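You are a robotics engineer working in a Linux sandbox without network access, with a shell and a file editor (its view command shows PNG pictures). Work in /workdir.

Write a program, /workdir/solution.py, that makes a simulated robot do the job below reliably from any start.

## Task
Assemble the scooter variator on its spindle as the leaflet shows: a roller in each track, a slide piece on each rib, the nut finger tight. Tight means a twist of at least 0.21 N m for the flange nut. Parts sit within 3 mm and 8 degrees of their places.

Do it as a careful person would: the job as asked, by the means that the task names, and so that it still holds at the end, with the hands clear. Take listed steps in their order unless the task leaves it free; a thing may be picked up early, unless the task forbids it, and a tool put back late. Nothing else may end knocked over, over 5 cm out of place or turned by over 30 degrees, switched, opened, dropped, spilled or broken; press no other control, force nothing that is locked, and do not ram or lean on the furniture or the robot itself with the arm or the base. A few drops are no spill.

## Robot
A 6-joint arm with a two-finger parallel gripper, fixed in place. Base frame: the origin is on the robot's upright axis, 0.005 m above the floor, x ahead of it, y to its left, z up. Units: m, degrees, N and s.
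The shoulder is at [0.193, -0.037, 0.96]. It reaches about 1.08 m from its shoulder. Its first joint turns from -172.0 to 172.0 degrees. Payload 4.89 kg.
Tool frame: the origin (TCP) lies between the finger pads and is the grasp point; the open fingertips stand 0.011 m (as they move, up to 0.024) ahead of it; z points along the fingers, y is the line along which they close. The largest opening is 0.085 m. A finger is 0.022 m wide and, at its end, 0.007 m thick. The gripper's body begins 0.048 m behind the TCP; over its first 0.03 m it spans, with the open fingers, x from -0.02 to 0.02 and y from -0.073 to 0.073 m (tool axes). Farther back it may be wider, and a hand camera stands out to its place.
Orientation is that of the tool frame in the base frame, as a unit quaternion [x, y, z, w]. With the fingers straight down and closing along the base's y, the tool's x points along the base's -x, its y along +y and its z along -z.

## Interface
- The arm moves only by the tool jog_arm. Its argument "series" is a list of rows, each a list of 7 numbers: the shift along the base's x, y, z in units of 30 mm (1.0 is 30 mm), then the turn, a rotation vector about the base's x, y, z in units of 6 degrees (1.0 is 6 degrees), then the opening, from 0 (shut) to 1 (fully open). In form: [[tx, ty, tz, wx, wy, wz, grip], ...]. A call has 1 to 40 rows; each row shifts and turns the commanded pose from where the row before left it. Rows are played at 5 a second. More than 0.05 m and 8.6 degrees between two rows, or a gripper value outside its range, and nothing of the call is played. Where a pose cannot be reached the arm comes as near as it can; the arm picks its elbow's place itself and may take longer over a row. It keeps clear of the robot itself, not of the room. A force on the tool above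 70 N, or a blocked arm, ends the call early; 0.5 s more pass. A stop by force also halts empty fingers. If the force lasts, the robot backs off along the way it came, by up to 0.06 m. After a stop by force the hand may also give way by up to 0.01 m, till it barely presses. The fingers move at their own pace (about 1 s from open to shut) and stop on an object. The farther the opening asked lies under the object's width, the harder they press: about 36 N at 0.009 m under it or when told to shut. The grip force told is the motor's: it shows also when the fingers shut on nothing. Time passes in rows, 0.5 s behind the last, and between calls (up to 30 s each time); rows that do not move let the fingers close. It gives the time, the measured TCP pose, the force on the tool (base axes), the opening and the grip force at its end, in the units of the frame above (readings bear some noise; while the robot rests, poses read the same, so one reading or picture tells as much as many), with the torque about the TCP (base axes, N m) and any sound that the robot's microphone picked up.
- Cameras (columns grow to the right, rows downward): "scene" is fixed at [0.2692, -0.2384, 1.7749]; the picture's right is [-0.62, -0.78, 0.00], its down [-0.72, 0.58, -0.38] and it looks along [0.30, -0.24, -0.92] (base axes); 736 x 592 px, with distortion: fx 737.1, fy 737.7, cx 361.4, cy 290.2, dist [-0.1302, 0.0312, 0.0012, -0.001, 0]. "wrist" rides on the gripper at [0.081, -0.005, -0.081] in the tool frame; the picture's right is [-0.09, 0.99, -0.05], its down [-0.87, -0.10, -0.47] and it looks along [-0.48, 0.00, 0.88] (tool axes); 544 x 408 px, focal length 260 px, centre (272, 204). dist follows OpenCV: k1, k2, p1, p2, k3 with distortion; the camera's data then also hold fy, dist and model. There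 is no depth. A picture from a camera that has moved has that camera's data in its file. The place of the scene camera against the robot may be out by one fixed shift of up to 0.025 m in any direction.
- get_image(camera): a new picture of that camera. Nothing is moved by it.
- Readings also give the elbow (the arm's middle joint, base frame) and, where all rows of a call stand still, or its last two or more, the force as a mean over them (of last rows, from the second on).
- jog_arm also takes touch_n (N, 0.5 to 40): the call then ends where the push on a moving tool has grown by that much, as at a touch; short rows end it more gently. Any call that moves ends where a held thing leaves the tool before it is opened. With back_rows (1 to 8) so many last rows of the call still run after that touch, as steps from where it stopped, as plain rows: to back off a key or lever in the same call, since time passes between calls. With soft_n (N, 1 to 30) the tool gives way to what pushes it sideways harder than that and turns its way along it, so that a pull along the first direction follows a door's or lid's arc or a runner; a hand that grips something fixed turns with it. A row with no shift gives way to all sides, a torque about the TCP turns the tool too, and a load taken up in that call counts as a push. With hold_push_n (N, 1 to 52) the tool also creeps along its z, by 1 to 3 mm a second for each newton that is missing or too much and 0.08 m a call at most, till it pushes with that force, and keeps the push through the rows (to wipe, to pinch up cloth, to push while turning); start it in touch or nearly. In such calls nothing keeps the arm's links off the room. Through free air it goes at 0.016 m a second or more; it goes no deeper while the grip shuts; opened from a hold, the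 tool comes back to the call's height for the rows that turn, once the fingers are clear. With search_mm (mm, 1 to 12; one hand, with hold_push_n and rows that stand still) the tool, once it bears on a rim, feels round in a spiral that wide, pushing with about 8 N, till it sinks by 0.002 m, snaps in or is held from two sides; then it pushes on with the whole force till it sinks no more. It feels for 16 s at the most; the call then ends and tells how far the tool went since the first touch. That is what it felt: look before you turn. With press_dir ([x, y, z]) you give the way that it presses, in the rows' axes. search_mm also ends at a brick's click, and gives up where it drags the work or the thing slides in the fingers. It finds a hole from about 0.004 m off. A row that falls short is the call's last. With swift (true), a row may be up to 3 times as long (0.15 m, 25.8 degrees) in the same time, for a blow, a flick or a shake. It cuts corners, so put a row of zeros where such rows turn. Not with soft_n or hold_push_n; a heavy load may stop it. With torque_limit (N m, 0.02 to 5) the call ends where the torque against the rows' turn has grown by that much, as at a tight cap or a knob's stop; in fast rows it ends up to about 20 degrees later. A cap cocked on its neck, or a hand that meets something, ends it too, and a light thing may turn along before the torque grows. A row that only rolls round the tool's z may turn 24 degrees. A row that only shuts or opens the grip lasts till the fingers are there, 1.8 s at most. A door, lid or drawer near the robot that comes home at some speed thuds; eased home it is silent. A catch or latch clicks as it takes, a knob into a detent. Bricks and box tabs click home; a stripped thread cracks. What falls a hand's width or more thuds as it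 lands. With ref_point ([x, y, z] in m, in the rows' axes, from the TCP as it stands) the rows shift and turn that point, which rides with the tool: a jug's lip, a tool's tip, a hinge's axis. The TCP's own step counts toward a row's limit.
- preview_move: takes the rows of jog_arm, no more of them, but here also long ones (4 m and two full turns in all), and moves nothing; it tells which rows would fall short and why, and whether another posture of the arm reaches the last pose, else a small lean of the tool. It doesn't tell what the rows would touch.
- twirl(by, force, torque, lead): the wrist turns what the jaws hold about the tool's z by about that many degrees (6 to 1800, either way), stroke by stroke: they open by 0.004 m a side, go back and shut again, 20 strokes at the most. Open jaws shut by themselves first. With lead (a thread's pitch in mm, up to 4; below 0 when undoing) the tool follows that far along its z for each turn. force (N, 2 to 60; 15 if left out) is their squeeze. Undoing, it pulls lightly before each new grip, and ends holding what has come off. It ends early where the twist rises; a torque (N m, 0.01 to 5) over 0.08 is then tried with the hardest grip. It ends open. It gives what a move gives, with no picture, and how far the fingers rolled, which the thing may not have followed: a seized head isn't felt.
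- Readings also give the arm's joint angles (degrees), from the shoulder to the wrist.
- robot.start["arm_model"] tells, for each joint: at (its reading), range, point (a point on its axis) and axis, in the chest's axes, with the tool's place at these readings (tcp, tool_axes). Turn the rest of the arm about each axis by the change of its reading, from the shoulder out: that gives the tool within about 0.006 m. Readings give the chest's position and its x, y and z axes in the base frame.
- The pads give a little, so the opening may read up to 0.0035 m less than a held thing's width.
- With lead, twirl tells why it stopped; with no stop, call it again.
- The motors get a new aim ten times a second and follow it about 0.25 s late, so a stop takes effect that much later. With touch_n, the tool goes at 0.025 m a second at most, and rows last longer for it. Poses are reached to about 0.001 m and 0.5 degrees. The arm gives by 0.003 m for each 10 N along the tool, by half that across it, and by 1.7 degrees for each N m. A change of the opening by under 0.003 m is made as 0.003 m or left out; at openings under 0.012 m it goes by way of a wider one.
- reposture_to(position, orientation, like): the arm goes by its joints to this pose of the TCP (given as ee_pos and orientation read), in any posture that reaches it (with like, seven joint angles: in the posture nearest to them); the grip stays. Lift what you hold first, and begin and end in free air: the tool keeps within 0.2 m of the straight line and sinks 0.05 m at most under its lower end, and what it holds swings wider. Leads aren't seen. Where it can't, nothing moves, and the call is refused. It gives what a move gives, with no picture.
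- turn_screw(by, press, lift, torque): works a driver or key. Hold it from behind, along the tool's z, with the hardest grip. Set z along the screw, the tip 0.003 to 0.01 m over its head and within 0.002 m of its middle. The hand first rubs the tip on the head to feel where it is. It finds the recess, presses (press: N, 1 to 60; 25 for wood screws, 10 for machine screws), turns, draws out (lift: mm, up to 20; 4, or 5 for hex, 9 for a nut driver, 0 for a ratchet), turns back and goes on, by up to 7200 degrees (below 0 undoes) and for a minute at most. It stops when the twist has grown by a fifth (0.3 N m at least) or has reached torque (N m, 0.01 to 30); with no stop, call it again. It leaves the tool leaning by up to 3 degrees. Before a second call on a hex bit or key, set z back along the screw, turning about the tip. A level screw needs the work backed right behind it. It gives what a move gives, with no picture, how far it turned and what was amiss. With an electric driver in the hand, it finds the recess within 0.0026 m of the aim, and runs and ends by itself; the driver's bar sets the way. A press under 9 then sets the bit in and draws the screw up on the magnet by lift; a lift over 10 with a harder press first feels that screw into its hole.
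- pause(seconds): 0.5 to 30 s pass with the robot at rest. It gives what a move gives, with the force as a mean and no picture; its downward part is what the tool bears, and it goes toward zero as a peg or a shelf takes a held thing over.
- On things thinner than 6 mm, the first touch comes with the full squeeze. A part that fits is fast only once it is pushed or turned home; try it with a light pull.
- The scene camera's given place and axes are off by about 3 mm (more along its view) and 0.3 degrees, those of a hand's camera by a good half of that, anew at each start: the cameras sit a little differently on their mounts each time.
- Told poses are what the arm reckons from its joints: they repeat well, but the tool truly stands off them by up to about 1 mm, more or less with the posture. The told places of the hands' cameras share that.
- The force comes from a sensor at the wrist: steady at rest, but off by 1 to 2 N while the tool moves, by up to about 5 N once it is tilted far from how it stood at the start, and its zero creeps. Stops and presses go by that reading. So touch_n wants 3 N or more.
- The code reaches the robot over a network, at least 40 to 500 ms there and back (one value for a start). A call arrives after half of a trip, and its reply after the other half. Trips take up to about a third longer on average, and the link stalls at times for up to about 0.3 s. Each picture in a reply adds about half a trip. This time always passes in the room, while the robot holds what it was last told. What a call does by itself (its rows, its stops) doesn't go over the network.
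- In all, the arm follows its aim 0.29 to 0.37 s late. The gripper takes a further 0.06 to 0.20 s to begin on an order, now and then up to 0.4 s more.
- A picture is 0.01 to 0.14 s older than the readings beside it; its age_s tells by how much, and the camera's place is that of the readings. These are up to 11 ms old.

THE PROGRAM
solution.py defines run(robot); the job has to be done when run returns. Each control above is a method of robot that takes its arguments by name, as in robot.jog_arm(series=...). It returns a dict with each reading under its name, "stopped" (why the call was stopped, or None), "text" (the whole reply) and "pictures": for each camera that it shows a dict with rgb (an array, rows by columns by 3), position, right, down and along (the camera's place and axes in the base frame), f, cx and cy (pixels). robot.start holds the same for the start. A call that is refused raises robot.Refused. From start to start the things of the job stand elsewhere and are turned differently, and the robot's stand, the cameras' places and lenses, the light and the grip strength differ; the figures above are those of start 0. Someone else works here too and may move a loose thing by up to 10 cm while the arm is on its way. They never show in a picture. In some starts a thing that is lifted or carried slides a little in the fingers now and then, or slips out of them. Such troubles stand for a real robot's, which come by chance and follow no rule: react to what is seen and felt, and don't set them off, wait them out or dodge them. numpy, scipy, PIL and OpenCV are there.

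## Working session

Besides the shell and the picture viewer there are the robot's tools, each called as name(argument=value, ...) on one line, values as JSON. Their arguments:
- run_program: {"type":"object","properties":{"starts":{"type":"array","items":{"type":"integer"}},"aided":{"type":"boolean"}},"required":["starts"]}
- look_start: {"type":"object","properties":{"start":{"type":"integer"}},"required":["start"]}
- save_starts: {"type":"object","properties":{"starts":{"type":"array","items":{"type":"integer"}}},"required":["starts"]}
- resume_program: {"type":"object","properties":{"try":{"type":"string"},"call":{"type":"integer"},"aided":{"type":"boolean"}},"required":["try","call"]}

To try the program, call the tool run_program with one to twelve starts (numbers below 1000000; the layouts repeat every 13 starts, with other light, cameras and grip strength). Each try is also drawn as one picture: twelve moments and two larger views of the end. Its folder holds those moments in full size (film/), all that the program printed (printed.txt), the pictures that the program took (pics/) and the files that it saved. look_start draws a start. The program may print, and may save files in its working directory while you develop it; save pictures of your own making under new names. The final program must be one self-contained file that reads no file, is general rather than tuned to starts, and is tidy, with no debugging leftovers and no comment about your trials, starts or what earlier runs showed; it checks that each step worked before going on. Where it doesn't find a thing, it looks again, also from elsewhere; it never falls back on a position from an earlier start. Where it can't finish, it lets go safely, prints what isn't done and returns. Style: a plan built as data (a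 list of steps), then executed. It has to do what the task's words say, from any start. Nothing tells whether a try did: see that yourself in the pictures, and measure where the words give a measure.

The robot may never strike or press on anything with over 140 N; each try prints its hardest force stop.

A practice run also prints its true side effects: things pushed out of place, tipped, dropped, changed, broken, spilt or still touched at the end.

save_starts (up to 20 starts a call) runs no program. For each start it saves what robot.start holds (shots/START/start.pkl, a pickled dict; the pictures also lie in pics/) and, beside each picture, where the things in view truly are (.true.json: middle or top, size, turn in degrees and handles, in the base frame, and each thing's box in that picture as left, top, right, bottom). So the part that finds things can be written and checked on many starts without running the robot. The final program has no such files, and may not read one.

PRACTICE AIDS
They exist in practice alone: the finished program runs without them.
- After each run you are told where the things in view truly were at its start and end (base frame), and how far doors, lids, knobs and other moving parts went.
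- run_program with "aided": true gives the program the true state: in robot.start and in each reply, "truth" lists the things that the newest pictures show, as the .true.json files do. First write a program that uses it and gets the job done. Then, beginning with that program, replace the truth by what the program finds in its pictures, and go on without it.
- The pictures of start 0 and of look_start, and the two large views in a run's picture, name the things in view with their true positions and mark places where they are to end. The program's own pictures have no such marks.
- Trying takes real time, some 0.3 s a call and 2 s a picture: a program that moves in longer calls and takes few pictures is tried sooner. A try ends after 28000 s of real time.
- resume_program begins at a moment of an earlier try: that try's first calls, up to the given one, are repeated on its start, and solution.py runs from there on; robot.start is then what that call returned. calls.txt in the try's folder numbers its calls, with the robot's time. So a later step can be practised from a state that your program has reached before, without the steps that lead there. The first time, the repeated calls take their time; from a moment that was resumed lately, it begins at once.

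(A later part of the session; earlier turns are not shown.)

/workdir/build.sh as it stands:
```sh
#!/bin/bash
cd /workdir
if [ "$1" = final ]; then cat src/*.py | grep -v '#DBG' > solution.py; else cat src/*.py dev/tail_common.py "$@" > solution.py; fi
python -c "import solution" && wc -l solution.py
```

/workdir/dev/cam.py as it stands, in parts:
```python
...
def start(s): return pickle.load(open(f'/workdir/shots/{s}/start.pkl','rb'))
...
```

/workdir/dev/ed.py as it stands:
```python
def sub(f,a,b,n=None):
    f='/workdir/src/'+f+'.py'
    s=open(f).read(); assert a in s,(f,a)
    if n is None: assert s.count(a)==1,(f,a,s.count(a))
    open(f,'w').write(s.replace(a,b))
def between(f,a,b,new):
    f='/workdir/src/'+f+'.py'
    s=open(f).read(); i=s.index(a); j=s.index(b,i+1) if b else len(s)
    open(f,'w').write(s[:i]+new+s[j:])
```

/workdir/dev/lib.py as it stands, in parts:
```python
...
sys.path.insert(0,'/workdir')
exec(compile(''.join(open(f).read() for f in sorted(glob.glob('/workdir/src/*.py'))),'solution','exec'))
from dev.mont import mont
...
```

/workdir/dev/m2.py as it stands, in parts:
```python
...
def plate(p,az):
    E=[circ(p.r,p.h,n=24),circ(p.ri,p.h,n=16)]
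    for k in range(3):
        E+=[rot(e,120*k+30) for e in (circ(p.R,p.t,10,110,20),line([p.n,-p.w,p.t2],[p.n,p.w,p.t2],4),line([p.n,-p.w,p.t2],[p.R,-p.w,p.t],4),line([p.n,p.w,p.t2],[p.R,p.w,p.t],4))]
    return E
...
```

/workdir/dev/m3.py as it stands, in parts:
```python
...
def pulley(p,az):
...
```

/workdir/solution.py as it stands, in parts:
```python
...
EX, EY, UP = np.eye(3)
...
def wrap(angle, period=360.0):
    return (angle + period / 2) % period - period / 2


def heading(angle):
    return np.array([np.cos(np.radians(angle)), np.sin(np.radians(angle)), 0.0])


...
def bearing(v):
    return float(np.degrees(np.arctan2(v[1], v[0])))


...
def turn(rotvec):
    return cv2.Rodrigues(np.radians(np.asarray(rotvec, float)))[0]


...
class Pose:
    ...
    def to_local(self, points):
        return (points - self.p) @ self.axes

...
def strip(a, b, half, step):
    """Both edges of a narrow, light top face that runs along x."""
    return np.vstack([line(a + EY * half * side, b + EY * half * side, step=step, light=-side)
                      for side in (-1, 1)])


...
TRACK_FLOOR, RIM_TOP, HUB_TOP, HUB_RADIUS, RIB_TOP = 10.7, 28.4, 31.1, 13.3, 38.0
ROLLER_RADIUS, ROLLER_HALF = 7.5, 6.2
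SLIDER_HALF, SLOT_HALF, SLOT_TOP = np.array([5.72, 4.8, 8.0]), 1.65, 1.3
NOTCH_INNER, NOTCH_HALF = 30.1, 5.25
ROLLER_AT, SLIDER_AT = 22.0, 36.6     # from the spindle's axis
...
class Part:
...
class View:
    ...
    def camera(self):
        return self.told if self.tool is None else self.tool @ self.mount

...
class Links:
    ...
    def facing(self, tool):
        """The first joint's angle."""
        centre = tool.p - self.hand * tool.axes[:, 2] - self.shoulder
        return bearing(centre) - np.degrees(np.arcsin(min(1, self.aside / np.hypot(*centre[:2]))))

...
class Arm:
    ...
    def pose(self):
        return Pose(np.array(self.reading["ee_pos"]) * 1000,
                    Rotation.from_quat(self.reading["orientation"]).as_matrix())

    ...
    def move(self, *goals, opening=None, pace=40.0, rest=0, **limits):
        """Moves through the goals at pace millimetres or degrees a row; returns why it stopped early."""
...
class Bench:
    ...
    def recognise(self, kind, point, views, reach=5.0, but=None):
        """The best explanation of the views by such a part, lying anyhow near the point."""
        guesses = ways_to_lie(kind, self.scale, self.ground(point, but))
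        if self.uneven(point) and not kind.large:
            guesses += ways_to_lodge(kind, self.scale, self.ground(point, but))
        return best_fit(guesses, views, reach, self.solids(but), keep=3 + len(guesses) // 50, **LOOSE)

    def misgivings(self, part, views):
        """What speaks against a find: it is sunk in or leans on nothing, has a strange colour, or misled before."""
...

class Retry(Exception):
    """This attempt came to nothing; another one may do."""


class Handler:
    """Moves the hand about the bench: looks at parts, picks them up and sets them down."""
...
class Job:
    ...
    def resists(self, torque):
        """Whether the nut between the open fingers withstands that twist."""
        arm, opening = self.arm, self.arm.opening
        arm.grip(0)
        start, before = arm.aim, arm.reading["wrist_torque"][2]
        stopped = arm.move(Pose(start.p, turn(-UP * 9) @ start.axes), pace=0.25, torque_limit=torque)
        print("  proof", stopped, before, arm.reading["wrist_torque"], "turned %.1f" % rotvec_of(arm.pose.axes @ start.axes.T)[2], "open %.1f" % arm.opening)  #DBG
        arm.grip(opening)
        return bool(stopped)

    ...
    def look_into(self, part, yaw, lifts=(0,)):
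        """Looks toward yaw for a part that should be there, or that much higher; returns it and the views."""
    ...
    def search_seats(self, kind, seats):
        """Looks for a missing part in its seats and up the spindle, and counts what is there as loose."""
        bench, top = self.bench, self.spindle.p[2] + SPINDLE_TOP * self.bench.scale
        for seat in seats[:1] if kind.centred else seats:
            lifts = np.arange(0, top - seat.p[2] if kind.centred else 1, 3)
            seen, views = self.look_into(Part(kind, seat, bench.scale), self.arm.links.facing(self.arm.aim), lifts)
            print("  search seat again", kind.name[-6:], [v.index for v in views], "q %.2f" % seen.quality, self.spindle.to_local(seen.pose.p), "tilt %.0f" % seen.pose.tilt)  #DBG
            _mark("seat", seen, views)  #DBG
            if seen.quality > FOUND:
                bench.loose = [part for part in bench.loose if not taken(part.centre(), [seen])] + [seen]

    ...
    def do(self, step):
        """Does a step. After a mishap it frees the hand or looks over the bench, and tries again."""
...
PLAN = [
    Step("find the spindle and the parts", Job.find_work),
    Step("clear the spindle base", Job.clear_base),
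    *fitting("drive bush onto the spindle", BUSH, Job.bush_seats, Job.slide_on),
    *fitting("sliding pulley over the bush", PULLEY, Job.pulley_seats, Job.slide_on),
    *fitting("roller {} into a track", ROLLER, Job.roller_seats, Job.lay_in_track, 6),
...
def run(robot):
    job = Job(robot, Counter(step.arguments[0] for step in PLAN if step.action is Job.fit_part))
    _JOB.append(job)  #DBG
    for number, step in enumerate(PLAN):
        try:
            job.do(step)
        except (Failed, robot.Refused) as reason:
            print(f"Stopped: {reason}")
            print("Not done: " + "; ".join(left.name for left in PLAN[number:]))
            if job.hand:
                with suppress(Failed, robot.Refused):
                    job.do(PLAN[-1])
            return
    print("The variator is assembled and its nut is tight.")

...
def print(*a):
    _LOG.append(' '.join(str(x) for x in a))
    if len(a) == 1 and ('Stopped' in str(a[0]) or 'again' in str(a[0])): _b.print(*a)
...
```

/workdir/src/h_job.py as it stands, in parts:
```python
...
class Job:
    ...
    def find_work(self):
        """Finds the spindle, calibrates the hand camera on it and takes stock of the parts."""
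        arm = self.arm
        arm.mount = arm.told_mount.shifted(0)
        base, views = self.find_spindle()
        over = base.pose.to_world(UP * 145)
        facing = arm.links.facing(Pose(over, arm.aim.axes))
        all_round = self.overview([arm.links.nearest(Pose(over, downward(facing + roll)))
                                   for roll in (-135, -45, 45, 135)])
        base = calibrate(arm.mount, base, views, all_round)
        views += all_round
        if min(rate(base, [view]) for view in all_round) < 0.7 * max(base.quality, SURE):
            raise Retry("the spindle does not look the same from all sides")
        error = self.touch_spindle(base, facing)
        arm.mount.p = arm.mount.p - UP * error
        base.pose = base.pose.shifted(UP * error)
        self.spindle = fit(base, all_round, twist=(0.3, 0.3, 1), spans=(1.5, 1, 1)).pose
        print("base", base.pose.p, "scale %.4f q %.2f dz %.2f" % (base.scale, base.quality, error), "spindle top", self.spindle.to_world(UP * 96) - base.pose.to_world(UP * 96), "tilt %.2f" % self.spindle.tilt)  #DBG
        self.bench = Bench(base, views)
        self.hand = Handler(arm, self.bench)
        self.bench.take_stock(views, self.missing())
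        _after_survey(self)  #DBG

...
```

```bash
cd /workdir && sed -i 's/< 0.7 \* max(base.quality, SURE)/< 0.8 * max(base.quality, SURE)/' src/h_job.py && cat src/a_geom.py && sed -n 1,60p src/d_arm.py && ./build.sh final && awk 'length>120{print FNR": "length}' solution.py | tr '\n' ' '
```

```text
"""Assembles the scooter variator on its spindle, in the leaflet's order.

Lengths are millimetres and angles degrees, in the robot's base frame. Each part has an
edge model at nominal size; poses, the common scale, all heights and the hand camera's
mounting error are measured anew by fitting those models to pictures.
"""
import itertools
from collections import Counter
from contextlib import suppress
from dataclasses import dataclass, replace
from functools import partial

import cv2
import numpy as np
from scipy.optimize import linprog
from scipy.spatial import ConvexHull
from scipy.spatial.transform import Rotation

EX, EY, UP = np.eye(3)


class Failed(Exception):
    """A step cannot be finished."""


# ------------------------------------------------------------------ geometry

def unit(v):
    return v / np.maximum(np.linalg.norm(v, axis=-1, keepdims=True), 1e-9)


def wrap(angle, period=360.0):
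    return (angle + period / 2) % period - period / 2


def heading(angle):
    return np.array([np.cos(np.radians(angle)), np.sin(np.radians(angle)), 0.0])


COMPASS = np.array([heading(a) for a in np.arange(7.5, 360, 15)])


def bearing(v):
    return float(np.degrees(np.arctan2(v[1], v[0])))


def apart(a, b):
    """Horizontal distance."""
    return float(np.hypot(a[0] - b[0], a[1] - b[1]))


def angle_between(a, b):
    return float(np.degrees(np.arctan2(np.linalg.norm(np.cross(a, b)), a @ b)))


def turn(rotvec):
    return cv2.Rodrigues(np.radians(np.asarray(rotvec, float)))[0]


def rotvec_of(matrix):
    return Rotation.from_matrix(matrix).as_rotvec(degrees=True)


def swing(a, b):
    """The shortest rotation that takes direction a to direction b."""
    return turn(unit(np.cross(a, b)) * angle_between(a, b))


def downward(yaw):
    """Tool axes with the fingers down and the hand camera looking toward the bearing yaw."""
    return turn(UP * yaw) @ np.diag([-1.0, 1.0, -1.0])


def lean_and_yaw(axes):
    """Splits tool axes so that axes = turn(lean) @ downward(yaw)."""
    lean = swing(-UP, axes[:, 2])
    return rotvec_of(lean), bearing(-lean.T @ axes[:, 0])


class Pose:
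    def __init__(self, p, axes=None):
        self.p = np.array(p, float)
        self.axes = np.eye(3) if axes is None else axes

    def __matmul__(self, other):
        return Pose(self.to_world(other.p), self.axes @ other.axes)

    def inverse(self):
        return Pose(-self.p @ self.axes, self.axes.T)

    def to_world(self, points):
        return np.asarray(points) @ self.axes.T + self.p

    def to_local(self, points):
        return (points - self.p) @ self.axes

    def shifted(self, by):
        return Pose(self.p + by, self.axes)

    @property
    def yaw(self):
        return bearing(self.axes[:, 0])

    @property
    def tilt(self):
        return angle_between(self.axes[:, 2], UP)


@dataclass
class Solid:
    """A prism with a rounded rectangular section, standing on its pose's origin."""
    pose: Pose
    height: float
    radius: float = 0.0
    half: tuple = (0.0, 0.0)
    bore: float = -np.inf

    def placed(self, pose, scale):
        return Solid(pose @ Pose(self.pose.p * scale, self.pose.axes), self.height * scale,
                     self.radius * scale, (self.half[0] * scale, self.half[1] * scale), self.bore * scale)

    def rims(self):
        """Points round its lower and upper rim."""
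        section = COMPASS * self.radius + np.sign(COMPASS) * [*self.half, 0]
        return self.pose.to_world(np.vstack([section, section + UP * self.height]))

    def distance(self, points):
        """Signed distance of points from the solid."""
        def outside(a, b):
            return np.hypot(np.maximum(a, 0), np.maximum(b, 0)) + np.minimum(np.maximum(a, b), 0)

        q = self.pose.to_local(points)
        section = outside(abs(q[..., 0]) - self.half[0], abs(q[..., 1]) - self.half[1])
        return outside(np.maximum(section - self.radius, self.bore - section),
                       abs(q[..., 2] - self.height / 2) - self.height / 2)


def cylinder(radius, low, high, at=(0, 0), bore=-np.inf):
    return Solid(Pose([at[0], at[1], low]), high - low, radius, bore=bore)


def clearance(points, solids, enough=30.0):
    """The least distance between the points and the solids, capped at enough."""
    centre = points.mean(0)
    spread = np.linalg.norm(points - centre, axis=1).max()
    least = enough
    for solid in solids:
        if solid.distance(centre) - spread < least:
            least = min(least, solid.distance(points).min())
    return float(least)



# ------------------------------------------------------------------ the arm

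ROW_SHIFT, ROW_TURN = 30.0, 6.0       # the units of a row
MAX_ROWS, MAX_ROLL = 40, 168.0


class Links:
    """What the arm can reach, from the joint model given at the start."""

    def __init__(self, start):
        model = start["arm_model"]
        point, axis = np.array(model["point"]) * 1000, np.array(model["axis"])
        self.shoulder = point[0] + np.array(start["chest position"]) * 1000
        self.length = sum(np.linalg.norm(np.cross(point[b] - point[a], axis[1])) for a, b in ((1, 3), (3, 4)))
        self.aside = (point[6] - point[0]) @ axis[1]
        self.wrist = abs((point[6] - point[5]) @ axis[5])
        self.hand = (np.array(model["tcp"]) * 1000 - point[5]) @ axis[6]

    def facing(self, tool):
        """The first joint's angle."""
        centre = tool.p - self.hand * tool.axes[:, 2] - self.shoulder
        return bearing(centre) - np.degrees(np.arcsin(min(1, self.aside / np.hypot(*centre[:2]))))

    def roll(self, tool):
        """How far the last joint stands from the middle of its range."""
        return wrap(lean_and_yaw(tool.axes)[1] - self.facing(tool))

    def wrist_joints(self, tool):
        """The centres of the three wrist joints, from the hand to the forearm."""
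        z, side = tool.axes[:, 2], heading(self.facing(tool) + 90)
        return tool.p - np.cumsum([self.hand * z, self.wrist * unit(np.cross(z, side)), self.aside * side], 0)

    def wrist_points(self, tool):
        """Points along the axes of the wrist's housings."""
        joints = self.wrist_joints(tool)
        ways = unit(np.diff(joints, axis=0, prepend=[tool.p]))
        return np.vstack([joints + 18 * ways, joints - 45 * ways])

    def slack(self, tool):
        """How much farther the arm could stretch."""
        return self.length - np.linalg.norm(self.wrist_joints(tool)[-1] - self.shoulder)

    def reaches(self, tool):
        return self.slack(tool) > 8 and abs(self.roll(tool)) < MAX_ROLL

    def nearest(self, tool):
        """The pose, drawn toward the robot and turned until it is within reach."""
        while self.slack(tool) < 10 and apart(tool.p, self.shoulder) > 300:
            tool = tool.shifted(3 * heading(bearing(self.shoulder - tool.p)))
        roll = self.roll(tool)
        return Pose(tool.p, tool.axes @ turn(UP * (roll - np.clip(roll, -MAX_ROLL, MAX_ROLL))))


class Arm:
    """The arm with its gripper and its hand camera."""

    def __init__(self, robot):
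        self.robot, self.links = robot, Links(robot.start)
        self.reading = robot.start
2161 solution.py
1155: 122 1405: 123 1807: 122 1944: 122 
```

```bash
cd /workdir && for n in 1155 1405 1807 1944; do sed -n "${n}p" solution.py; done; python3 - <<'E'
import ast,re,collections
s=open('/workdir/solution.py').read(); t=ast.parse(s)
words=collections.Counter(re.findall(r'[A-Za-z_]\w*',s))
names=[n.name for n in ast.walk(t) if isinstance(n,(ast.FunctionDef,ast.ClassDef))]+[n.id for n in ast.walk(t) if isinstance(n,ast.Name) and isinstance(n.ctx,ast.Store)]+[n.attr for n in ast.walk(t) if isinstance(n,ast.Attribute) and isinstance(n.ctx,ast.Store)]+[a.asname or a.name for n in ast.walk(t) if isinstance(n,(ast.Import,ast.ImportFrom)) for a in n.names]
loads=collections.Counter([n.id for n in ast.walk(t) if isinstance(n,ast.Name) and isinstance(n.ctx,ast.Load)]+[n.attr for n in ast.walk(t) if isinstance(n,ast.Attribute) and isinstance(n.ctx,ast.Load)])
print('unused',sorted({n for n in names if not loads[n]}))
for f in ast.walk(t):
    if isinstance(f,ast.FunctionDef):
        L={n.id for n in ast.walk(f) if isinstance(n,ast.Name) and isinstance(n.ctx,ast.Load)}
        S={n.id for n in ast.walk(f) if isinstance(n,ast.Name) and isinstance(n.ctx,ast.Store)}|{a.arg for a in f.args.args}
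        if S-L-{'_'}: print(f.name,S-L)
print([(f.name,f.end_lineno-f.lineno) for f in ast.walk(t) if isinstance(f,ast.FunctionDef) and f.end_lineno-f.lineno>26])
print(len(re.findall(r'\n\n\n\n',s)), [m.start() for m in re.finditer(r'[^\n]\n\n# -----',s)])
E
grep -n "print(" solution.py
```

```text
            near = sorted(views, key=lambda view: abs(wrap(bearing(view.camera.p - spot) - bearing(spot - self.frame.p))))
        for height, back in itertools.product(max(top + 118, 3.6 * part.kind.radius) + np.arange(0, 100, 15), (0, 25, 50)):
        seats = [pulley.pose @ Pose((heading(yaw) * SLIDER_AT + UP * (RIB_TOP - SLOT_TOP)) * pulley.scale, turn(UP * yaw))
        notch = seat.to_local(plate.pose.p + heading(seat.yaw + wrap(plate.pose.yaw - seat.yaw, 120)) * SLIDER_AT * scale)
unused ['SLOT_HALF', '_', '__init__', '__matmul__', '__post_init__', 'run']
resists {'before'}
search_seats {'views'}
[('fit', 31), ('grip_options', 37), ('travel', 44), ('pick', 27)]
0 [16855, 57736]
2101:                print(f"{step.name}: {reason}; trying again")
2155:            print(f"Stopped: {reason}")
2156:            print("Not done: " + "; ".join(left.name for left in PLAN[number:]))
2161:    print("The variator is assembled and its nut is tight.")
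```

```bash
cd /workdir/dev && python3 - <<'E'
from ed import *
import glob,re
sub('e_bench','''            near = sorted(views, key=lambda view: abs(wrap(bearing(view.camera.p - spot) - bearing(spot - self.frame.p))))
            part = self.recognise(kind, spot, near[:2], 7)
            part.quality = merits[part] = part.quality - self.misgivings(part, near[:2])
''','''            outward = bearing(spot - self.frame.p)
            near = sorted(views, key=lambda view: abs(wrap(bearing(view.camera.p - spot) - outward)))[:2]
            part = self.recognise(kind, spot, near, 7)
            part.quality = merits[part] = part.quality - self.misgivings(part, near)
''')
sub('g_hand','''        for height, back in itertools.product(max(top + 118, 3.6 * part.kind.radius) + np.arange(0, 100, 15), (0, 25, 50)):
''','''        heights = max(top + 118, 3.6 * part.kind.radius) + np.arange(0, 100, 15)
        for height, back in itertools.product(heights, (0, 25, 50)):
''')
sub('h_job','''        seats = [pulley.pose @ Pose((heading(yaw) * SLIDER_AT + UP * (RIB_TOP - SLOT_TOP)) * pulley.scale, turn(UP * yaw))
                 for yaw in (0, 120, 240)]
''','''        seats = [pulley.pose @ Pose((heading(yaw) * SLIDER_AT + UP * (RIB_TOP - SLOT_TOP)) * pulley.scale,
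                                    turn(UP * yaw)) for yaw in (0, 120, 240)]
''')
sub('h_job','''        notch = seat.to_local(plate.pose.p + heading(seat.yaw + wrap(plate.pose.yaw - seat.yaw, 120)) * SLIDER_AT * scale)
''','''        outward = heading(seat.yaw + wrap(plate.pose.yaw - seat.yaw, 120))
        notch = seat.to_local(plate.pose.p + outward * SLIDER_AT * scale)
''')
sub('b_shapes','SLIDER_HALF, SLOT_HALF, SLOT_TOP = np.array([5.72, 4.8, 8.0]), 1.65, 1.3','SLIDER_HALF, SLOT_TOP = np.array([5.72, 4.8, 8.0]), 1.3')
sub('h_job','''        start, before = arm.aim, arm.reading["wrist_torque"][2]
        stopped = arm.move(Pose(start.p, turn(-UP * 9) @ start.axes), pace=0.25, torque_limit=torque)
''','''        start, before = arm.aim, arm.reading["wrist_torque"][2]  #DBG
        stopped = arm.move(Pose(arm.aim.p, turn(-UP * 9) @ arm.aim.axes), pace=0.25, torque_limit=torque)
''')
sub('h_job','''            seen, views = self.look_into(Part(kind, seat, bench.scale), self.arm.links.facing(self.arm.aim), lifts)
''','''            seen, _ = self.look_into(Part(kind, seat, bench.scale), self.arm.links.facing(self.arm.aim), lifts)
            views = _  #DBG
''')
sub('g_hand','''class Retry(Exception):
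    """This attempt came to nothing; another one may do."""


''','')
sub('a_geom','''class Failed(Exception):''','''class Retry(Exception):
    """This attempt at a step came to nothing; another one may do."""


class Failed(Exception):''')
between('h_job','''        except (Failed, robot.Refused) as reason:''','''    print("The variator is assembled''','''        except Exception as reason:       # whatever stops the job, the hand lets go and moves clear
            print(_tb.format_exc())  #DBG
            print(f"Stopped: {reason}")
            print("Not done: " + "; ".join(left.name for left in PLAN[number:]))
            if job.hand:
                with suppress(Failed, robot.Refused):
                    job.do(PLAN[-1])
            return
''')
for f in sorted(glob.glob('/workdir/src/*.py')):
    s=open(f).read().strip('\n')+'\n'
    open(f,'w').write(s if 'a_geom' in f else '\n\n'+s)
E
cd .. && ./build.sh final && awk 'length>120{print FNR": "length}' solution.py; ./build.sh
```

```text
2165 solution.py
2254 solution.py
```

run_program(starts=[113,124,125,126,127,128,129,130,131,132,133,134])

```text
start 113: the program ran to its end; ended at 1047 s after 520 calls; force stops 0; side effects: none; picture: runs/040_start113/film.png
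truly, at the start (base frame, m): steel drive bush middle [0.54, -0.319, 0.767], turned 90.0 degrees; sliding pulley middle [0.542, -0.225, 0.769], turned 127.0 degrees; green roller middle [0.67, -0.376, 0.763], turned -167.0 degrees; green roller middle [0.648, -0.206, 0.76], turned 48.0 degrees; green roller middle [0.533, -0.554, 0.767], turned -126.0 degrees; green roller middle [0.494, -0.452, 0.757], turned 57.0 degrees; green roller middle [0.715, -0.42, 0.758], turned 136.0 degrees; green roller middle [0.414, -0.436, 0.758], turned 2.0 degrees; gold ramp plate middle [0.688, -0.221, 0.757], turned -91.0 degrees; white slide piece middle [0.448, -0.5, 0.758], turned 62.0 degrees; white slide piece middle [0.502, -0.418, 0.755], turned 23.0 degrees; white slide piece middle [0.482, -0.358, 0.758], turned 75.0 degrees; black thrust washer middle [0.571, -0.613, 0.763], turned -73.0 degrees; flange nut middle [0.495, -0.399, 0.756], turned -112.0 degrees
truly, at the end (base frame, m): sliding pulley middle [0.611, -0.408, 0.808], turned 150.0 degrees; gold ramp plate middle [0.611, -0.408, 0.83], turned -89.0 degrees; white slide piece middle [0.629, -0.375, 0.828], turned 61.0 degrees; white slide piece middle [0.63, -0.44, 0.828], turned -59.0 degrees; white slide piece middle [0.573, -0.408, 0.828], turned 180.0 degrees; black thrust washer middle [0.61, -0.408, 0.838], turned -119.0 degrees; flange nut middle [0.611, -0.408, 0.846], turned -35.0 degrees; scooter variator leaflet middle [0.863, -0.442, 0.879], turned -90.0 degrees
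roller 5 into a track: the part slipped out of the fingers; trying again
flange nut on and finger tight: the part slipped out of the fingers; trying again

start 124: the program ran to its end; ended at 1056 s after 464 calls; force stops 0; side effects: none; picture: runs/040_start124/film.png
truly, at the start (base frame, m): steel drive bush middle [0.684, 0.228, 0.751], turned -46.0 degrees; sliding pulley middle [0.73, 0.341, 0.754], turned 169.0 degrees; green roller middle [0.62, 0.099, 0.742], turned -2.0 degrees; green roller middle [0.818, 0.015, 0.752], turned -10.0 degrees; green roller middle [0.656, -0.16, 0.742], turned -165.0 degrees; green roller middle [0.835, 0.293, 0.742], turned 34.0 degrees; green roller middle [0.92, 0.194, 0.742], turned 1.0 degrees; green roller middle [0.865, 0.215, 0.748], turned 18.0 degrees; gold ramp plate middle [0.84, 0.358, 0.741], turned -30.0 degrees; white slide piece middle [0.656, 0.259, 0.742], turned 134.0 degrees; white slide piece middle [0.663, -0.104, 0.742], turned -94.0 degrees; white slide piece middle [0.656, 0.146, 0.742], turned -94.0 degrees; black thrust washer middle [0.778, 0.046, 0.748], turned -113.0 degrees; flange nut middle [0.692, 0.186, 0.74], turned -144.0 degrees
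truly, at the end (base frame, m): sliding pulley middle [0.813, 0.192, 0.793], turned 141.0 degrees; gold ramp plate middle [0.812, 0.191, 0.814], turned -99.0 degrees; white slide piece middle [0.837, 0.221, 0.811], turned 51.0 degrees; white slide piece middle [0.826, 0.157, 0.811], turned -68.0 degrees; white slide piece middle [0.776, 0.197, 0.811], turned 171.0 degrees; black thrust washer middle [0.813, 0.191, 0.822], turned -97.0 degrees; flange nut middle [0.813, 0.191, 0.83], turned -58.0 degrees; scooter variator leaflet middle [1.065, 0.114, 0.857], turned -95.0 degrees
ramp plate over the ribs: the part slipped out of the fingers; trying again

start 125: the program ran to its end; ended at 1335 s after 671 calls; force stops 0; side effects: none; picture: runs/040_start125/film.png
truly, at the start (base frame, m): steel drive bush middle [0.314, 0.598, 0.752], turned -74.0 degrees; sliding pulley middle [0.123, 0.493, 0.754], turned 177.0 degrees; green roller middle [0.211, 0.553, 0.743], turned -59.0 degrees; green roller middle [0.128, 0.768, 0.743], turned 38.0 degrees; green roller middle [0.246, 0.579, 0.743], turned -94.0 degrees; green roller middle [0.406, 0.875, 0.743], turned 148.0 degrees; green roller middle [0.328, 0.794, 0.753], turned -76.0 degrees; green roller middle [0.259, 0.627, 0.743], turned 5.0 degrees; gold ramp plate middle [-0.008, 0.565, 0.742], turned 37.0 degrees; white slide piece middle [0.128, 0.594, 0.749], turned -21.0 degrees; white slide piece middle [0.072, 0.709, 0.743], turned 178.0 degrees; white slide piece middle [0.31, 0.919, 0.743], turned -80.0 degrees; black thrust washer middle [0.268, 0.732, 0.749], turned 40.0 degrees; flange nut middle [0.452, 0.829, 0.742], turned 164.0 degrees; scooter variator leaflet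 middle [-0.014, 0.854, 0.862], turned 63.0 degrees
truly, at the end (base frame, m): sliding pulley middle [0.153, 0.642, 0.792], turned 170.0 degrees; gold ramp plate middle [0.153, 0.643, 0.813], turned 49.0 degrees; white slide piece middle [0.119, 0.631, 0.81], turned -161.0 degrees; white slide piece middle [0.159, 0.678, 0.81], turned 81.0 degrees; white slide piece middle [0.18, 0.619, 0.81], turned -39.0 degrees; black thrust washer middle [0.153, 0.643, 0.821], turned -21.0 degrees; flange nut middle [0.152, 0.643, 0.828], turned -48.0 degrees; scooter variator leaflet middle [-0.014, 0.854, 0.862], turned 63.0 degrees
slide piece 3 onto a rib: the part slipped out of the fingers; trying again
slide piece 3 onto a rib: the slide piece is not where it was seen; trying again

start 126: the program ran to its end; ended at 1078 s after 492 calls; force stops 0; side effects: none; picture: runs/040_start126/film.png
truly, at the start (base frame, m): steel drive bush middle [0.54, -0.319, 0.767], turned 90.0 degrees; sliding pulley middle [0.542, -0.225, 0.769], turned 127.0 degrees; green roller middle [0.67, -0.376, 0.763], turned -167.0 degrees; green roller middle [0.648, -0.206, 0.76], turned 48.0 degrees; green roller middle [0.533, -0.554, 0.767], turned -126.0 degrees; green roller middle [0.494, -0.452, 0.757], turned 57.0 degrees; green roller middle [0.715, -0.42, 0.758], turned 136.0 degrees; green roller middle [0.411, -0.436, 0.758], turned 2.0 degrees; gold ramp plate middle [0.688, -0.221, 0.757], turned -91.0 degrees; white slide piece middle [0.448, -0.5, 0.758], turned 62.0 degrees; white slide piece middle [0.484, -0.418, 0.755], turned 123.0 degrees; white slide piece middle [0.482, -0.358, 0.758], turned 75.0 degrees; black thrust washer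 middle [0.571, -0.613, 0.763], turned -73.0 degrees; flange nut middle [0.495, -0.399, 0.756], turned -112.0 degrees
truly, at the end (base frame, m): sliding pulley middle [0.611, -0.408, 0.808], turned 150.0 degrees; green roller middle [0.592, -0.419, 0.809], turned 30.0 degrees; gold ramp plate middle [0.611, -0.408, 0.83], turned -91.0 degrees; white slide piece middle [0.63, -0.375, 0.828], turned 61.0 degrees; white slide piece middle [0.629, -0.44, 0.828], turned -60.0 degrees; white slide piece middle [0.573, -0.408, 0.828], turned 180.0 degrees; black thrust washer middle [0.611, -0.408, 0.838], turned -120.0 degrees; flange nut middle [0.611, -0.408, 0.846], turned -35.0 degrees; scooter variator leaflet middle [0.863, -0.442, 0.879], turned -90.0 degrees

start 127: the program ran to its end; ended at 910 s after 471 calls; force stops 0; side effects: none; picture: runs/040_start127/film.png
truly, at the start (base frame, m): steel drive bush middle [0.771, 0.212, 0.758], turned 152.0 degrees; sliding pulley middle [0.664, 0.215, 0.76], turned -13.0 degrees; green roller middle [0.903, 0.204, 0.749], turned -160.0 degrees; green roller middle [0.695, -0.17, 0.749], turned 114.0 degrees; green roller middle [0.791, -0.081, 0.759], turned -30.0 degrees; green roller middle [0.923, 0.167, 0.749], turned -144.0 degrees; green roller middle [0.756, 0.124, 0.755], turned 96.0 degrees; green roller middle [0.718, 0.123, 0.749], turned -152.0 degrees; gold ramp plate middle [0.821, 0.28, 0.748], turned -76.0 degrees; white slide piece middle [0.805, 0.249, 0.752], turned 86.0 degrees; white slide piece middle [0.937, -0.181, 0.75], turned 135.0 degrees; white slide piece middle [0.631, 0.114, 0.75], turned -145.0 degrees; black thrust washer middle [0.862, -0.028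, 0.755], turned -111.0 degrees; flange nut middle [0.916, 0.099, 0.748], turned 25.0 degrees
truly, at the end (base frame, m): sliding pulley middle [0.807, 0.109, 0.798], turned -78.0 degrees; gold ramp plate middle [0.807, 0.109, 0.818], turned -78.0 degrees; white slide piece middle [0.819, 0.143, 0.816], turned 72.0 degrees; white slide piece middle [0.831, 0.083, 0.816], turned -49.0 degrees; white slide piece middle [0.772, 0.102, 0.816], turned -168.0 degrees; black thrust washer middle [0.807, 0.11, 0.826], turned -39.0 degrees; flange nut middle [0.807, 0.11, 0.834], turned -95.0 degrees; scooter variator leaflet middle [1.071, 0.149, 0.879], turned -71.0 degrees

start 128: the program ran to its end; ended at 1311 s after 647 calls; force stops 0; side effects: va roller3 on the floor; picture: runs/040_start128/film.png
truly, at the start (base frame, m): steel drive bush middle [0.749, 0.264, 0.76], turned -64.0 degrees; sliding pulley middle [0.825, 0.216, 0.762], turned -106.0 degrees; green roller middle [0.934, -0.104, 0.751], turned -168.0 degrees; green roller middle [0.887, 0.018, 0.756], turned -122.0 degrees; green roller middle [0.908, 0.125, 0.756], turned -110.0 degrees; green roller middle [0.658, -0.206, 0.751], turned 179.0 degrees; green roller middle [0.914, -0.175, 0.751], turned 4.0 degrees; green roller middle [0.723, 0.031, 0.751], turned 107.0 degrees; gold ramp plate middle [0.986, 0.217, 0.75], turned -103.0 degrees; white slide piece middle [0.692, -0.197, 0.751], turned 6.0 degrees; white slide piece middle [0.755, 0.13, 0.751], turned 129.0 degrees; white slide piece middle [0.846, -0.051, 0.761], turned -142.0 degrees; black thrust washer middle [0.778, -0.129, 0.756], turned -120.0 degrees; flange nut middle [0.739, 0.09, 0.749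], turned 112.0 degrees
truly, at the end (base frame, m): steel drive bush middle [0.863, 0.073, 0.798], turned -78.0 degrees; sliding pulley middle [0.862, 0.073, 0.8], turned -103.0 degrees; green roller middle [0.878, 0.059, 0.8], turned 137.0 degrees; green roller middle [0.857, 0.051, 0.8], turned -103.0 degrees; green roller middle [0.882, 0.079, 0.8], turned 18.0 degrees; green roller middle [0.842, 0.067, 0.8], turned -161.0 degrees; green roller middle [0.846, 0.089, 0.8], turned -43.0 degrees; gold ramp plate middle [0.986, 0.217, 0.75], turned -103.0 degrees; white slide piece middle [0.692, -0.197, 0.751], turned 6.0 degrees; white slide piece middle [0.755, 0.13, 0.751], turned 129.0 degrees; white slide piece middle [0.846, -0.051, 0.761], turned -142.0 degrees; black thrust washer middle [0.778, -0.129, 0.756], turned -120.0 degrees; flange nut middle [0.739, 0.09, 0.749], turned 112.0 degrees; scooter variator leaflet middle [1.088, -0.1, 0.88], turned -95.0 degrees
roller 6 into a track: the part slipped out of the fingers; trying again
roller 6 into a track: no roller is in sight; trying again
roller 6 into a track: no roller is in sight; trying again
roller 6 into a track: no roller is in sight; trying again
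roller 6 into a track: no roller is in sight; trying again
roller 6 into a track: no roller is in sight; trying again
roller 6 into a track: no roller is in sight; trying again
roller 6 into a track: no roller is in sight; trying again
roller 6 into a track: no roller is in sight; trying again
roller 6 into a track: no roller is in sight; trying again
roller 6 into a track: no roller is in sight; trying again
roller 6 into a track: no roller is in sight; trying again
Stopped: 12 attempts came to nothing

start 129: the program ran to its end; ended at 1088 s after 531 calls; force stops 0; side effects: none; picture: runs/040_start129/film.png
truly, at the start (base frame, m): steel drive bush middle [0.762, -0.033, 0.766], turned -61.0 degrees; sliding pulley middle [0.705, 0.481, 0.768], turned 100.0 degrees; green roller middle [0.909, 0.014, 0.756], turned -167.0 degrees; green roller middle [0.636, 0.026, 0.756], turned 21.0 degrees; green roller middle [0.877, 0.226, 0.756], turned 108.0 degrees; green roller middle [0.884, 0.544, 0.756], turned 49.0 degrees; green roller middle [0.857, 0.266, 0.767], turned 119.0 degrees; green roller middle [0.804, 0.271, 0.762], turned -89.0 degrees; gold ramp plate middle [0.809, 0.433, 0.755], turned -103.0 degrees; white slide piece middle [0.83, 0.221, 0.767], turned 60.0 degrees; white slide piece middle [0.628, 0.356, 0.757], turned 115.0 degrees; white slide piece middle [0.629, 0.112, 0.757], turned -73.0 degrees; black thrust washer middle [0.826, 0.179, 0.762], turned -62.0 degrees; flange nut middle [0.709, 0.296, 0.755], turned -163.0 degrees
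truly, at the end (base frame, m): sliding pulley middle [0.805, 0.322, 0.807], turned 29.0 degrees; green roller middle [0.785, 0.311, 0.807], turned -151.0 degrees; gold ramp plate middle [0.806, 0.323, 0.829], turned -91.0 degrees; white slide piece middle [0.824, 0.289, 0.826], turned -61.0 degrees; white slide piece middle [0.768, 0.323, 0.826], turned 178.0 degrees; white slide piece middle [0.824, 0.354, 0.826], turned 60.0 degrees; black thrust washer middle [0.805, 0.323, 0.837], turned -46.0 degrees; flange nut middle [0.805, 0.323, 0.845], turned -145.0 degrees; scooter variator leaflet middle [1.076, 0.281, 0.877], turned -105.0 degrees
roller 3 into a track: the roller is not where it was seen; trying again
roller 3 into a track: the part slipped out of the fingers; trying again

start 130: the program ran to its end; ended at 916 s after 458 calls; force stops 0; side effects: none; picture: runs/040_start130/film.png
truly, at the start (base frame, m): steel drive bush middle [0.586, -0.378, 0.752], turned -45.0 degrees; sliding pulley middle [0.801, -0.302, 0.754], turned -142.0 degrees; green roller middle [0.571, -0.734, 0.743], turned 92.0 degrees; green roller middle [0.576, -0.421, 0.741], turned 80.0 degrees; green roller middle [0.639, -0.581, 0.743], turned -100.0 degrees; green roller middle [0.735, -0.324, 0.743], turned 19.0 degrees; green roller middle [0.464, -0.704, 0.743], turned 125.0 degrees; green roller middle [0.693, -0.295, 0.743], turned -176.0 degrees; gold ramp plate middle [0.845, -0.398, 0.742], turned -64.0 degrees; white slide piece middle [0.737, -0.534, 0.743], turned 177.0 degrees; white slide piece middle [0.662, -0.313, 0.743], turned 65.0 degrees; white slide piece middle [0.648, -0.28, 0.743], turned -17.0 degrees; black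 thrust washer middle [0.513, -0.529, 0.748], turned -158.0 degrees; flange nut middle [0.519, -0.37, 0.741], turned -50.0 degrees
truly, at the end (base frame, m): sliding pulley middle [0.692, -0.441, 0.793], turned -142.0 degrees; green roller middle [0.71, -0.428, 0.793], turned 38.0 degrees; green roller middle [0.689, -0.419, 0.793], turned -82.0 degrees; gold ramp plate middle [0.692, -0.441, 0.814], turned -23.0 degrees; white slide piece middle [0.678, -0.475, 0.811], turned -113.0 degrees; white slide piece middle [0.67, -0.411, 0.811], turned 128.0 degrees; white slide piece middle [0.728, -0.436, 0.811], turned 8.0 degrees; black thrust washer middle [0.693, -0.441, 0.822], turned -55.0 degrees; flange nut middle [0.693, -0.441, 0.83], turned -44.0 degrees; scooter variator leaflet middle [0.844, -0.647, 0.875], turned -142.0 degrees

start 131: the program ran to its end; ended at 876 s after 462 calls; force stops 0; side effects: none; picture: runs/040_start131/film.png
truly, at the start (base frame, m): steel drive bush middle [0.787, -0.077, 0.764], turned 10.0 degrees; sliding pulley middle [0.686, 0.299, 0.766], turned 136.0 degrees; green roller middle [0.869, 0.126, 0.755], turned 58.0 degrees; green roller middle [0.663, 0.2, 0.755], turned 177.0 degrees; green roller middle [0.698, -0.173, 0.755], turned 112.0 degrees; green roller middle [0.568, 0.05, 0.755], turned -171.0 degrees; green roller middle [0.755, -0.115, 0.755], turned -134.0 degrees; green roller middle [0.843, 0.051, 0.755], turned 169.0 degrees; gold ramp plate middle [0.835, 0.359, 0.754], turned 45.0 degrees; white slide piece middle [0.653, -0.061, 0.765], turned -161.0 degrees; white slide piece middle [0.545, -0.018, 0.755], turned 156.0 degrees; white slide piece middle [0.599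, 0.316, 0.755], turned 56.0 degrees; black thrust washer middle [0.695, -0.035, 0.762], turned -109.0 degrees; flange nut middle [0.643, 0.421, 0.753], turned 150.0 degrees
truly, at the end (base frame, m): sliding pulley middle [0.746, 0.184, 0.803], turned 139.0 degrees; green roller middle [0.73, 0.199, 0.803], turned -41.0 degrees; green roller middle [0.75, 0.204, 0.803], turned -100.0 degrees; gold ramp plate middle [0.746, 0.184, 0.824], turned 18.0 degrees; white slide piece middle [0.757, 0.15, 0.821], turned -72.0 degrees; white slide piece middle [0.769, 0.211, 0.821], turned 49.0 degrees; white slide piece middle [0.711, 0.191, 0.821], turned 169.0 degrees; black thrust washer middle [0.745, 0.184, 0.831], turned -96.0 degrees; flange nut middle [0.745, 0.184, 0.839], turned -105.0 degrees; scooter variator leaflet middle [0.992, 0.084, 0.878], turned -99.0 degrees
roller 1 into a track: the roller is not where it was seen; trying again

start 132: the program ran to its end; ended at 1024 s after 527 calls; force stops 0; side effects: none; picture: runs/040_start132/film.png
truly, at the start (base frame, m): steel drive bush middle [0.663, 0.124, 0.75], turned 86.0 degrees; sliding pulley middle [0.778, 0.23, 0.752], turned -98.0 degrees; green roller middle [0.625, -0.23, 0.741], turned -143.0 degrees; green roller middle [0.642, 0.049, 0.741], turned -15.0 degrees; green roller middle [0.68, -0.232, 0.741], turned 162.0 degrees; green roller middle [0.866, 0.177, 0.743], turned -32.0 degrees; green roller middle [0.771, -0.173, 0.751], turned -173.0 degrees; green roller middle [0.922, 0.081, 0.741], turned 170.0 degrees; gold ramp plate middle [0.899, 0.181, 0.74], turned -93.0 degrees; white slide piece middle [0.953, 0.17, 0.741], turned -68.0 degrees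; white slide piece middle [0.775, 0.096, 0.747], turned -124.0 degrees; white slide piece middle [0.779, -0.095, 0.751], turned -69.0 degrees; black thrust washer middle [0.724, -0.156, 0.746], turned -91.0 degrees; flange nut middle [0.7, 0.259, 0.739], turned 42.0 degrees
truly, at the end (base frame, m): sliding pulley middle [0.81, 0.044, 0.792], turned -105.0 degrees; green roller middle [0.794, 0.06, 0.792], turned 136.0 degrees; green roller middle [0.815, 0.066, 0.792], turned -104.0 degrees; gold ramp plate middle [0.81, 0.044, 0.813], turned -104.0 degrees; white slide piece middle [0.836, 0.071, 0.811], turned 46.0 degrees; white slide piece middle [0.774, 0.054, 0.811], turned 165.0 degrees; white slide piece middle [0.82, 0.008, 0.811], turned -74.0 degrees; black thrust washer middle [0.81, 0.044, 0.822], turned -75.0 degrees; flange nut middle [0.81, 0.044, 0.83], turned 66.0 degrees; scooter variator leaflet middle [1.037, -0.067, 0.864], turned -107.0 degrees
roller 3 into a track: the part slipped out of the fingers; trying again
roller 3 into a track: the part slipped out of the fingers; trying again

start 133: the program ran to its end; ended at 977 s after 462 calls; force stops 0; side effects: none; picture: runs/040_start133/film.png
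truly, at the start (base frame, m): steel drive bush middle [0.696, 0.168, 0.761], turned -45.0 degrees; sliding pulley middle [0.629, 0.222, 0.764], turned 151.0 degrees; green roller middle [0.719, -0.013, 0.762], turned 49.0 degrees; green roller middle [0.62, -0.136, 0.752], turned -49.0 degrees; green roller middle [0.703, -0.156, 0.752], turned -19.0 degrees; green roller middle [0.872, -0.157, 0.752], turned 28.0 degrees; green roller middle [0.874, 0.196, 0.752], turned -44.0 degrees; green roller middle [0.686, 0.068, 0.752], turned 174.0 degrees; gold ramp plate middle [0.855, 0.305, 0.751], turned 137.0 degrees; white slide piece middle [0.658, 0.134, 0.752], turned -35.0 degrees; white slide piece middle [0.78, 0.254, 0.752], turned 41.0 degrees; white slide piece middle [0.917, 0.156, 0.752], turned 104.0 degrees; black thrust washer middle [0.714, -0.102, 0.757], turned -87.0 degrees; flange nut middle [0.612, 0.083, 0.75], turned -162.0 degrees
truly, at the end (base frame, m): sliding pulley middle [0.782, 0.136, 0.803], turned 139.0 degrees; gold ramp plate middle [0.782, 0.135, 0.825], turned 140.0 degrees; white slide piece middle [0.795, 0.1, 0.822], turned -70.0 degrees; white slide piece middle [0.744, 0.143, 0.822], turned 170.0 degrees; white slide piece middle [0.806, 0.165, 0.822], turned 50.0 degrees; black thrust washer middle [0.782, 0.135, 0.833], turned -117.0 degrees; flange nut middle [0.782, 0.135, 0.841], turned 13.0 degrees; scooter variator leaflet middle [1.055, 0.072, 0.878], turned -105.0 degrees
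roller 3 into a track: the fingers did not close on the part as planned; trying again

start 134: the program ran to its end; ended at 978 s after 460 calls; force stops 0; side effects: none; picture: runs/040_start134/film.png
truly, at the start (base frame, m): steel drive bush middle [0.62, 0.097, 0.758], turned 99.0 degrees; sliding pulley middle [0.633, 0.399, 0.761], turned -140.0 degrees; green roller middle [0.725, 0.079, 0.759], turned 56.0 degrees; green roller middle [0.77, 0.164, 0.759], turned 6.0 degrees; green roller middle [0.925, 0.155, 0.749], turned -106.0 degrees; green roller middle [0.864, -0.011, 0.747], turned 51.0 degrees; green roller middle [0.619, 0.181, 0.749], turned -61.0 degrees; green roller middle [0.833, 0.33, 0.755], turned -138.0 degrees; gold ramp plate middle [0.88, 0.398, 0.748], turned -92.0 degrees; white slide piece middle [0.686, 0.208, 0.749], turned -70.0 degrees; white slide piece middle [0.851, 0.269, 0.755], turned -38.0 degrees; white slide piece middle [0.696, 0.244, 0.749], turned 109.0 degrees; black thrust washer middle [0.751, 0.037, 0.754], turned -99.0 degrees; flange nut middle [0.686, 0.305, 0.747], turned -3.0 degrees
truly, at the end (base frame, m): sliding pulley middle [0.795, 0.269, 0.801], turned 149.0 degrees; gold ramp plate middle [0.795, 0.269, 0.822], turned -91.0 degrees; white slide piece middle [0.815, 0.301, 0.82], turned 59.0 degrees; white slide piece middle [0.814, 0.235, 0.82], turned -60.0 degrees; white slide piece middle [0.757, 0.27, 0.82], turned 178.0 degrees; black thrust washer middle [0.796, 0.269, 0.831], turned -85.0 degrees; flange nut middle [0.796, 0.269, 0.839], turned 60.0 degrees; scooter variator leaflet middle [1.065, 0.205, 0.864], turned -94.0 degrees
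```

```bash
cd /workdir && ls runs | tail -15 && cat dev/st.sh && grep -n -i -E "LOST|retry|again|Stopped|not done" runs/040_start128/log.txt | head -40
```

```text
039_start121
039_start122
039_start123
040_start113
040_start124
040_start125
040_start126
040_start127
040_start128
040_start129
040_start130
040_start131
040_start132
040_start133
040_start134
#!/bin/bash
# st.sh RUN : one-line summaries
for r in /workdir/runs/$1_start*; do echo "== $(basename $r): OK $(grep -c 'confirm OK' $r/log.txt) $(grep 'confirm OK' $r/log.txt | tail -1 | sed 's/.* t /t /') $(tail -1 $r/log.txt)"; grep -E "BAD|again|Stopped|LOST|SLID|STOP.*(force|block)|heard|set down|Error|tight way|not level|nudge" $r/log.txt | cut -c1-${W:-150} | head -${N:-14}; done
14:  bears, left 0.24 [ 0.37 -0.07  0.24] stopped in row 26: the force o
21:  bears, left 0.99 [0.29 0.12 0.99] stopped in row 27: the force o
28:  bears, left 0.41 [-0.59  0.41  0.3 ] stopped in row 5: the force on
36:  bears, left 1.71 [-0.08  1.71 -0.15] stopped in row 5: the force on
37:  bears, left 1.81 [-0.45  1.81  0.95] stopped in row 5: the force on
38:  bears, left 4.71 [-0.33  4.71 -1.38] stopped in row 4: the force on
39:  bears, left 1.71 [-0.36  1.71 -0.18] stopped in row 5: the force on
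47:  bears, left 0.80 [-0.67  0.8   0.02] stopped in row 5: the force on
55:  bears, left 1.01 [-0.7   1.01 -0.08] stopped in row 5: the force on
63:  bears, left 0.41 [0.33 0.41 0.23] stopped in row 5: the force on
69:   STOP stopped in row 29: the held thing left the tool; the commanded pose is now the measured one 467.5
70:LOST stopped in row 29: the held thing left the tool; the commanded pose is now the measured one 467.5 [-74.44  -0.43 104.56]
72:roller 6 into a track: the part slipped out of the fingers; trying again
76:  search seat again roller [64, 65] q 0.07 [-19.47  -1.65  57.61] tilt 124
78:roller 6 into a track: no roller is in sight; trying again
82:  search seat again roller [81, 82] q 0.07 [-19.06  -1.5   57.29] tilt 124
84:roller 6 into a track: no roller is in sight; trying again
88:  search seat again roller [98, 99] q 0.08 [-20.5   -3.04  57.86] tilt 125
90:roller 6 into a track: no roller is in sight; trying again
94:  search seat again roller [115, 116] q 0.07 [-19.29  -1.16  56.99] tilt 39
96:roller 6 into a track: no roller is in sight; trying again
100:  search seat again roller [132, 133] q 0.07 [-19.95  -1.51  57.4 ] tilt 39
102:roller 6 into a track: no roller is in sight; trying again
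106:  search seat again roller [149, 150] q 0.06 [-19.73  -2.67  58.51] tilt 124
108:roller 6 into a track: no roller is in sight; trying again
112:  search seat again roller [166, 167] q 0.08 [-19.72  -1.62  57.19] tilt 124
114:roller 6 into a track: no roller is in sight; trying again
118:  search seat again roller [183, 184] q 0.05 [-19.43  -2.15  58.3 ] tilt 40
120:roller 6 into a track: no roller is in sight; trying again
124:  search seat again roller [200, 201] q 0.08 [-20.06  -2.66  57.99] tilt 124
126:roller 6 into a track: no roller is in sight; trying again
130:  search seat again roller [217, 218] q 0.07 [-20.71  -3.12  57.69] tilt 125
132:roller 6 into a track: no roller is in sight; trying again
136:  search seat again roller [234, 235] q 0.09 [-19.86  -1.99  57.34] tilt 124
138:roller 6 into a track: no roller is in sight; trying again
147:Stopped: 12 attempts came to nothing
148:Not done: roller 6 into a track; count the rollers; ramp plate over the ribs; slide piece 1 onto a rib; slide piece 2 onto a rib; slide piece 3 onto a rib; count the slide pieces; thrust washer onto the spindle; flange nut on and finger tight; take the hand clear
```

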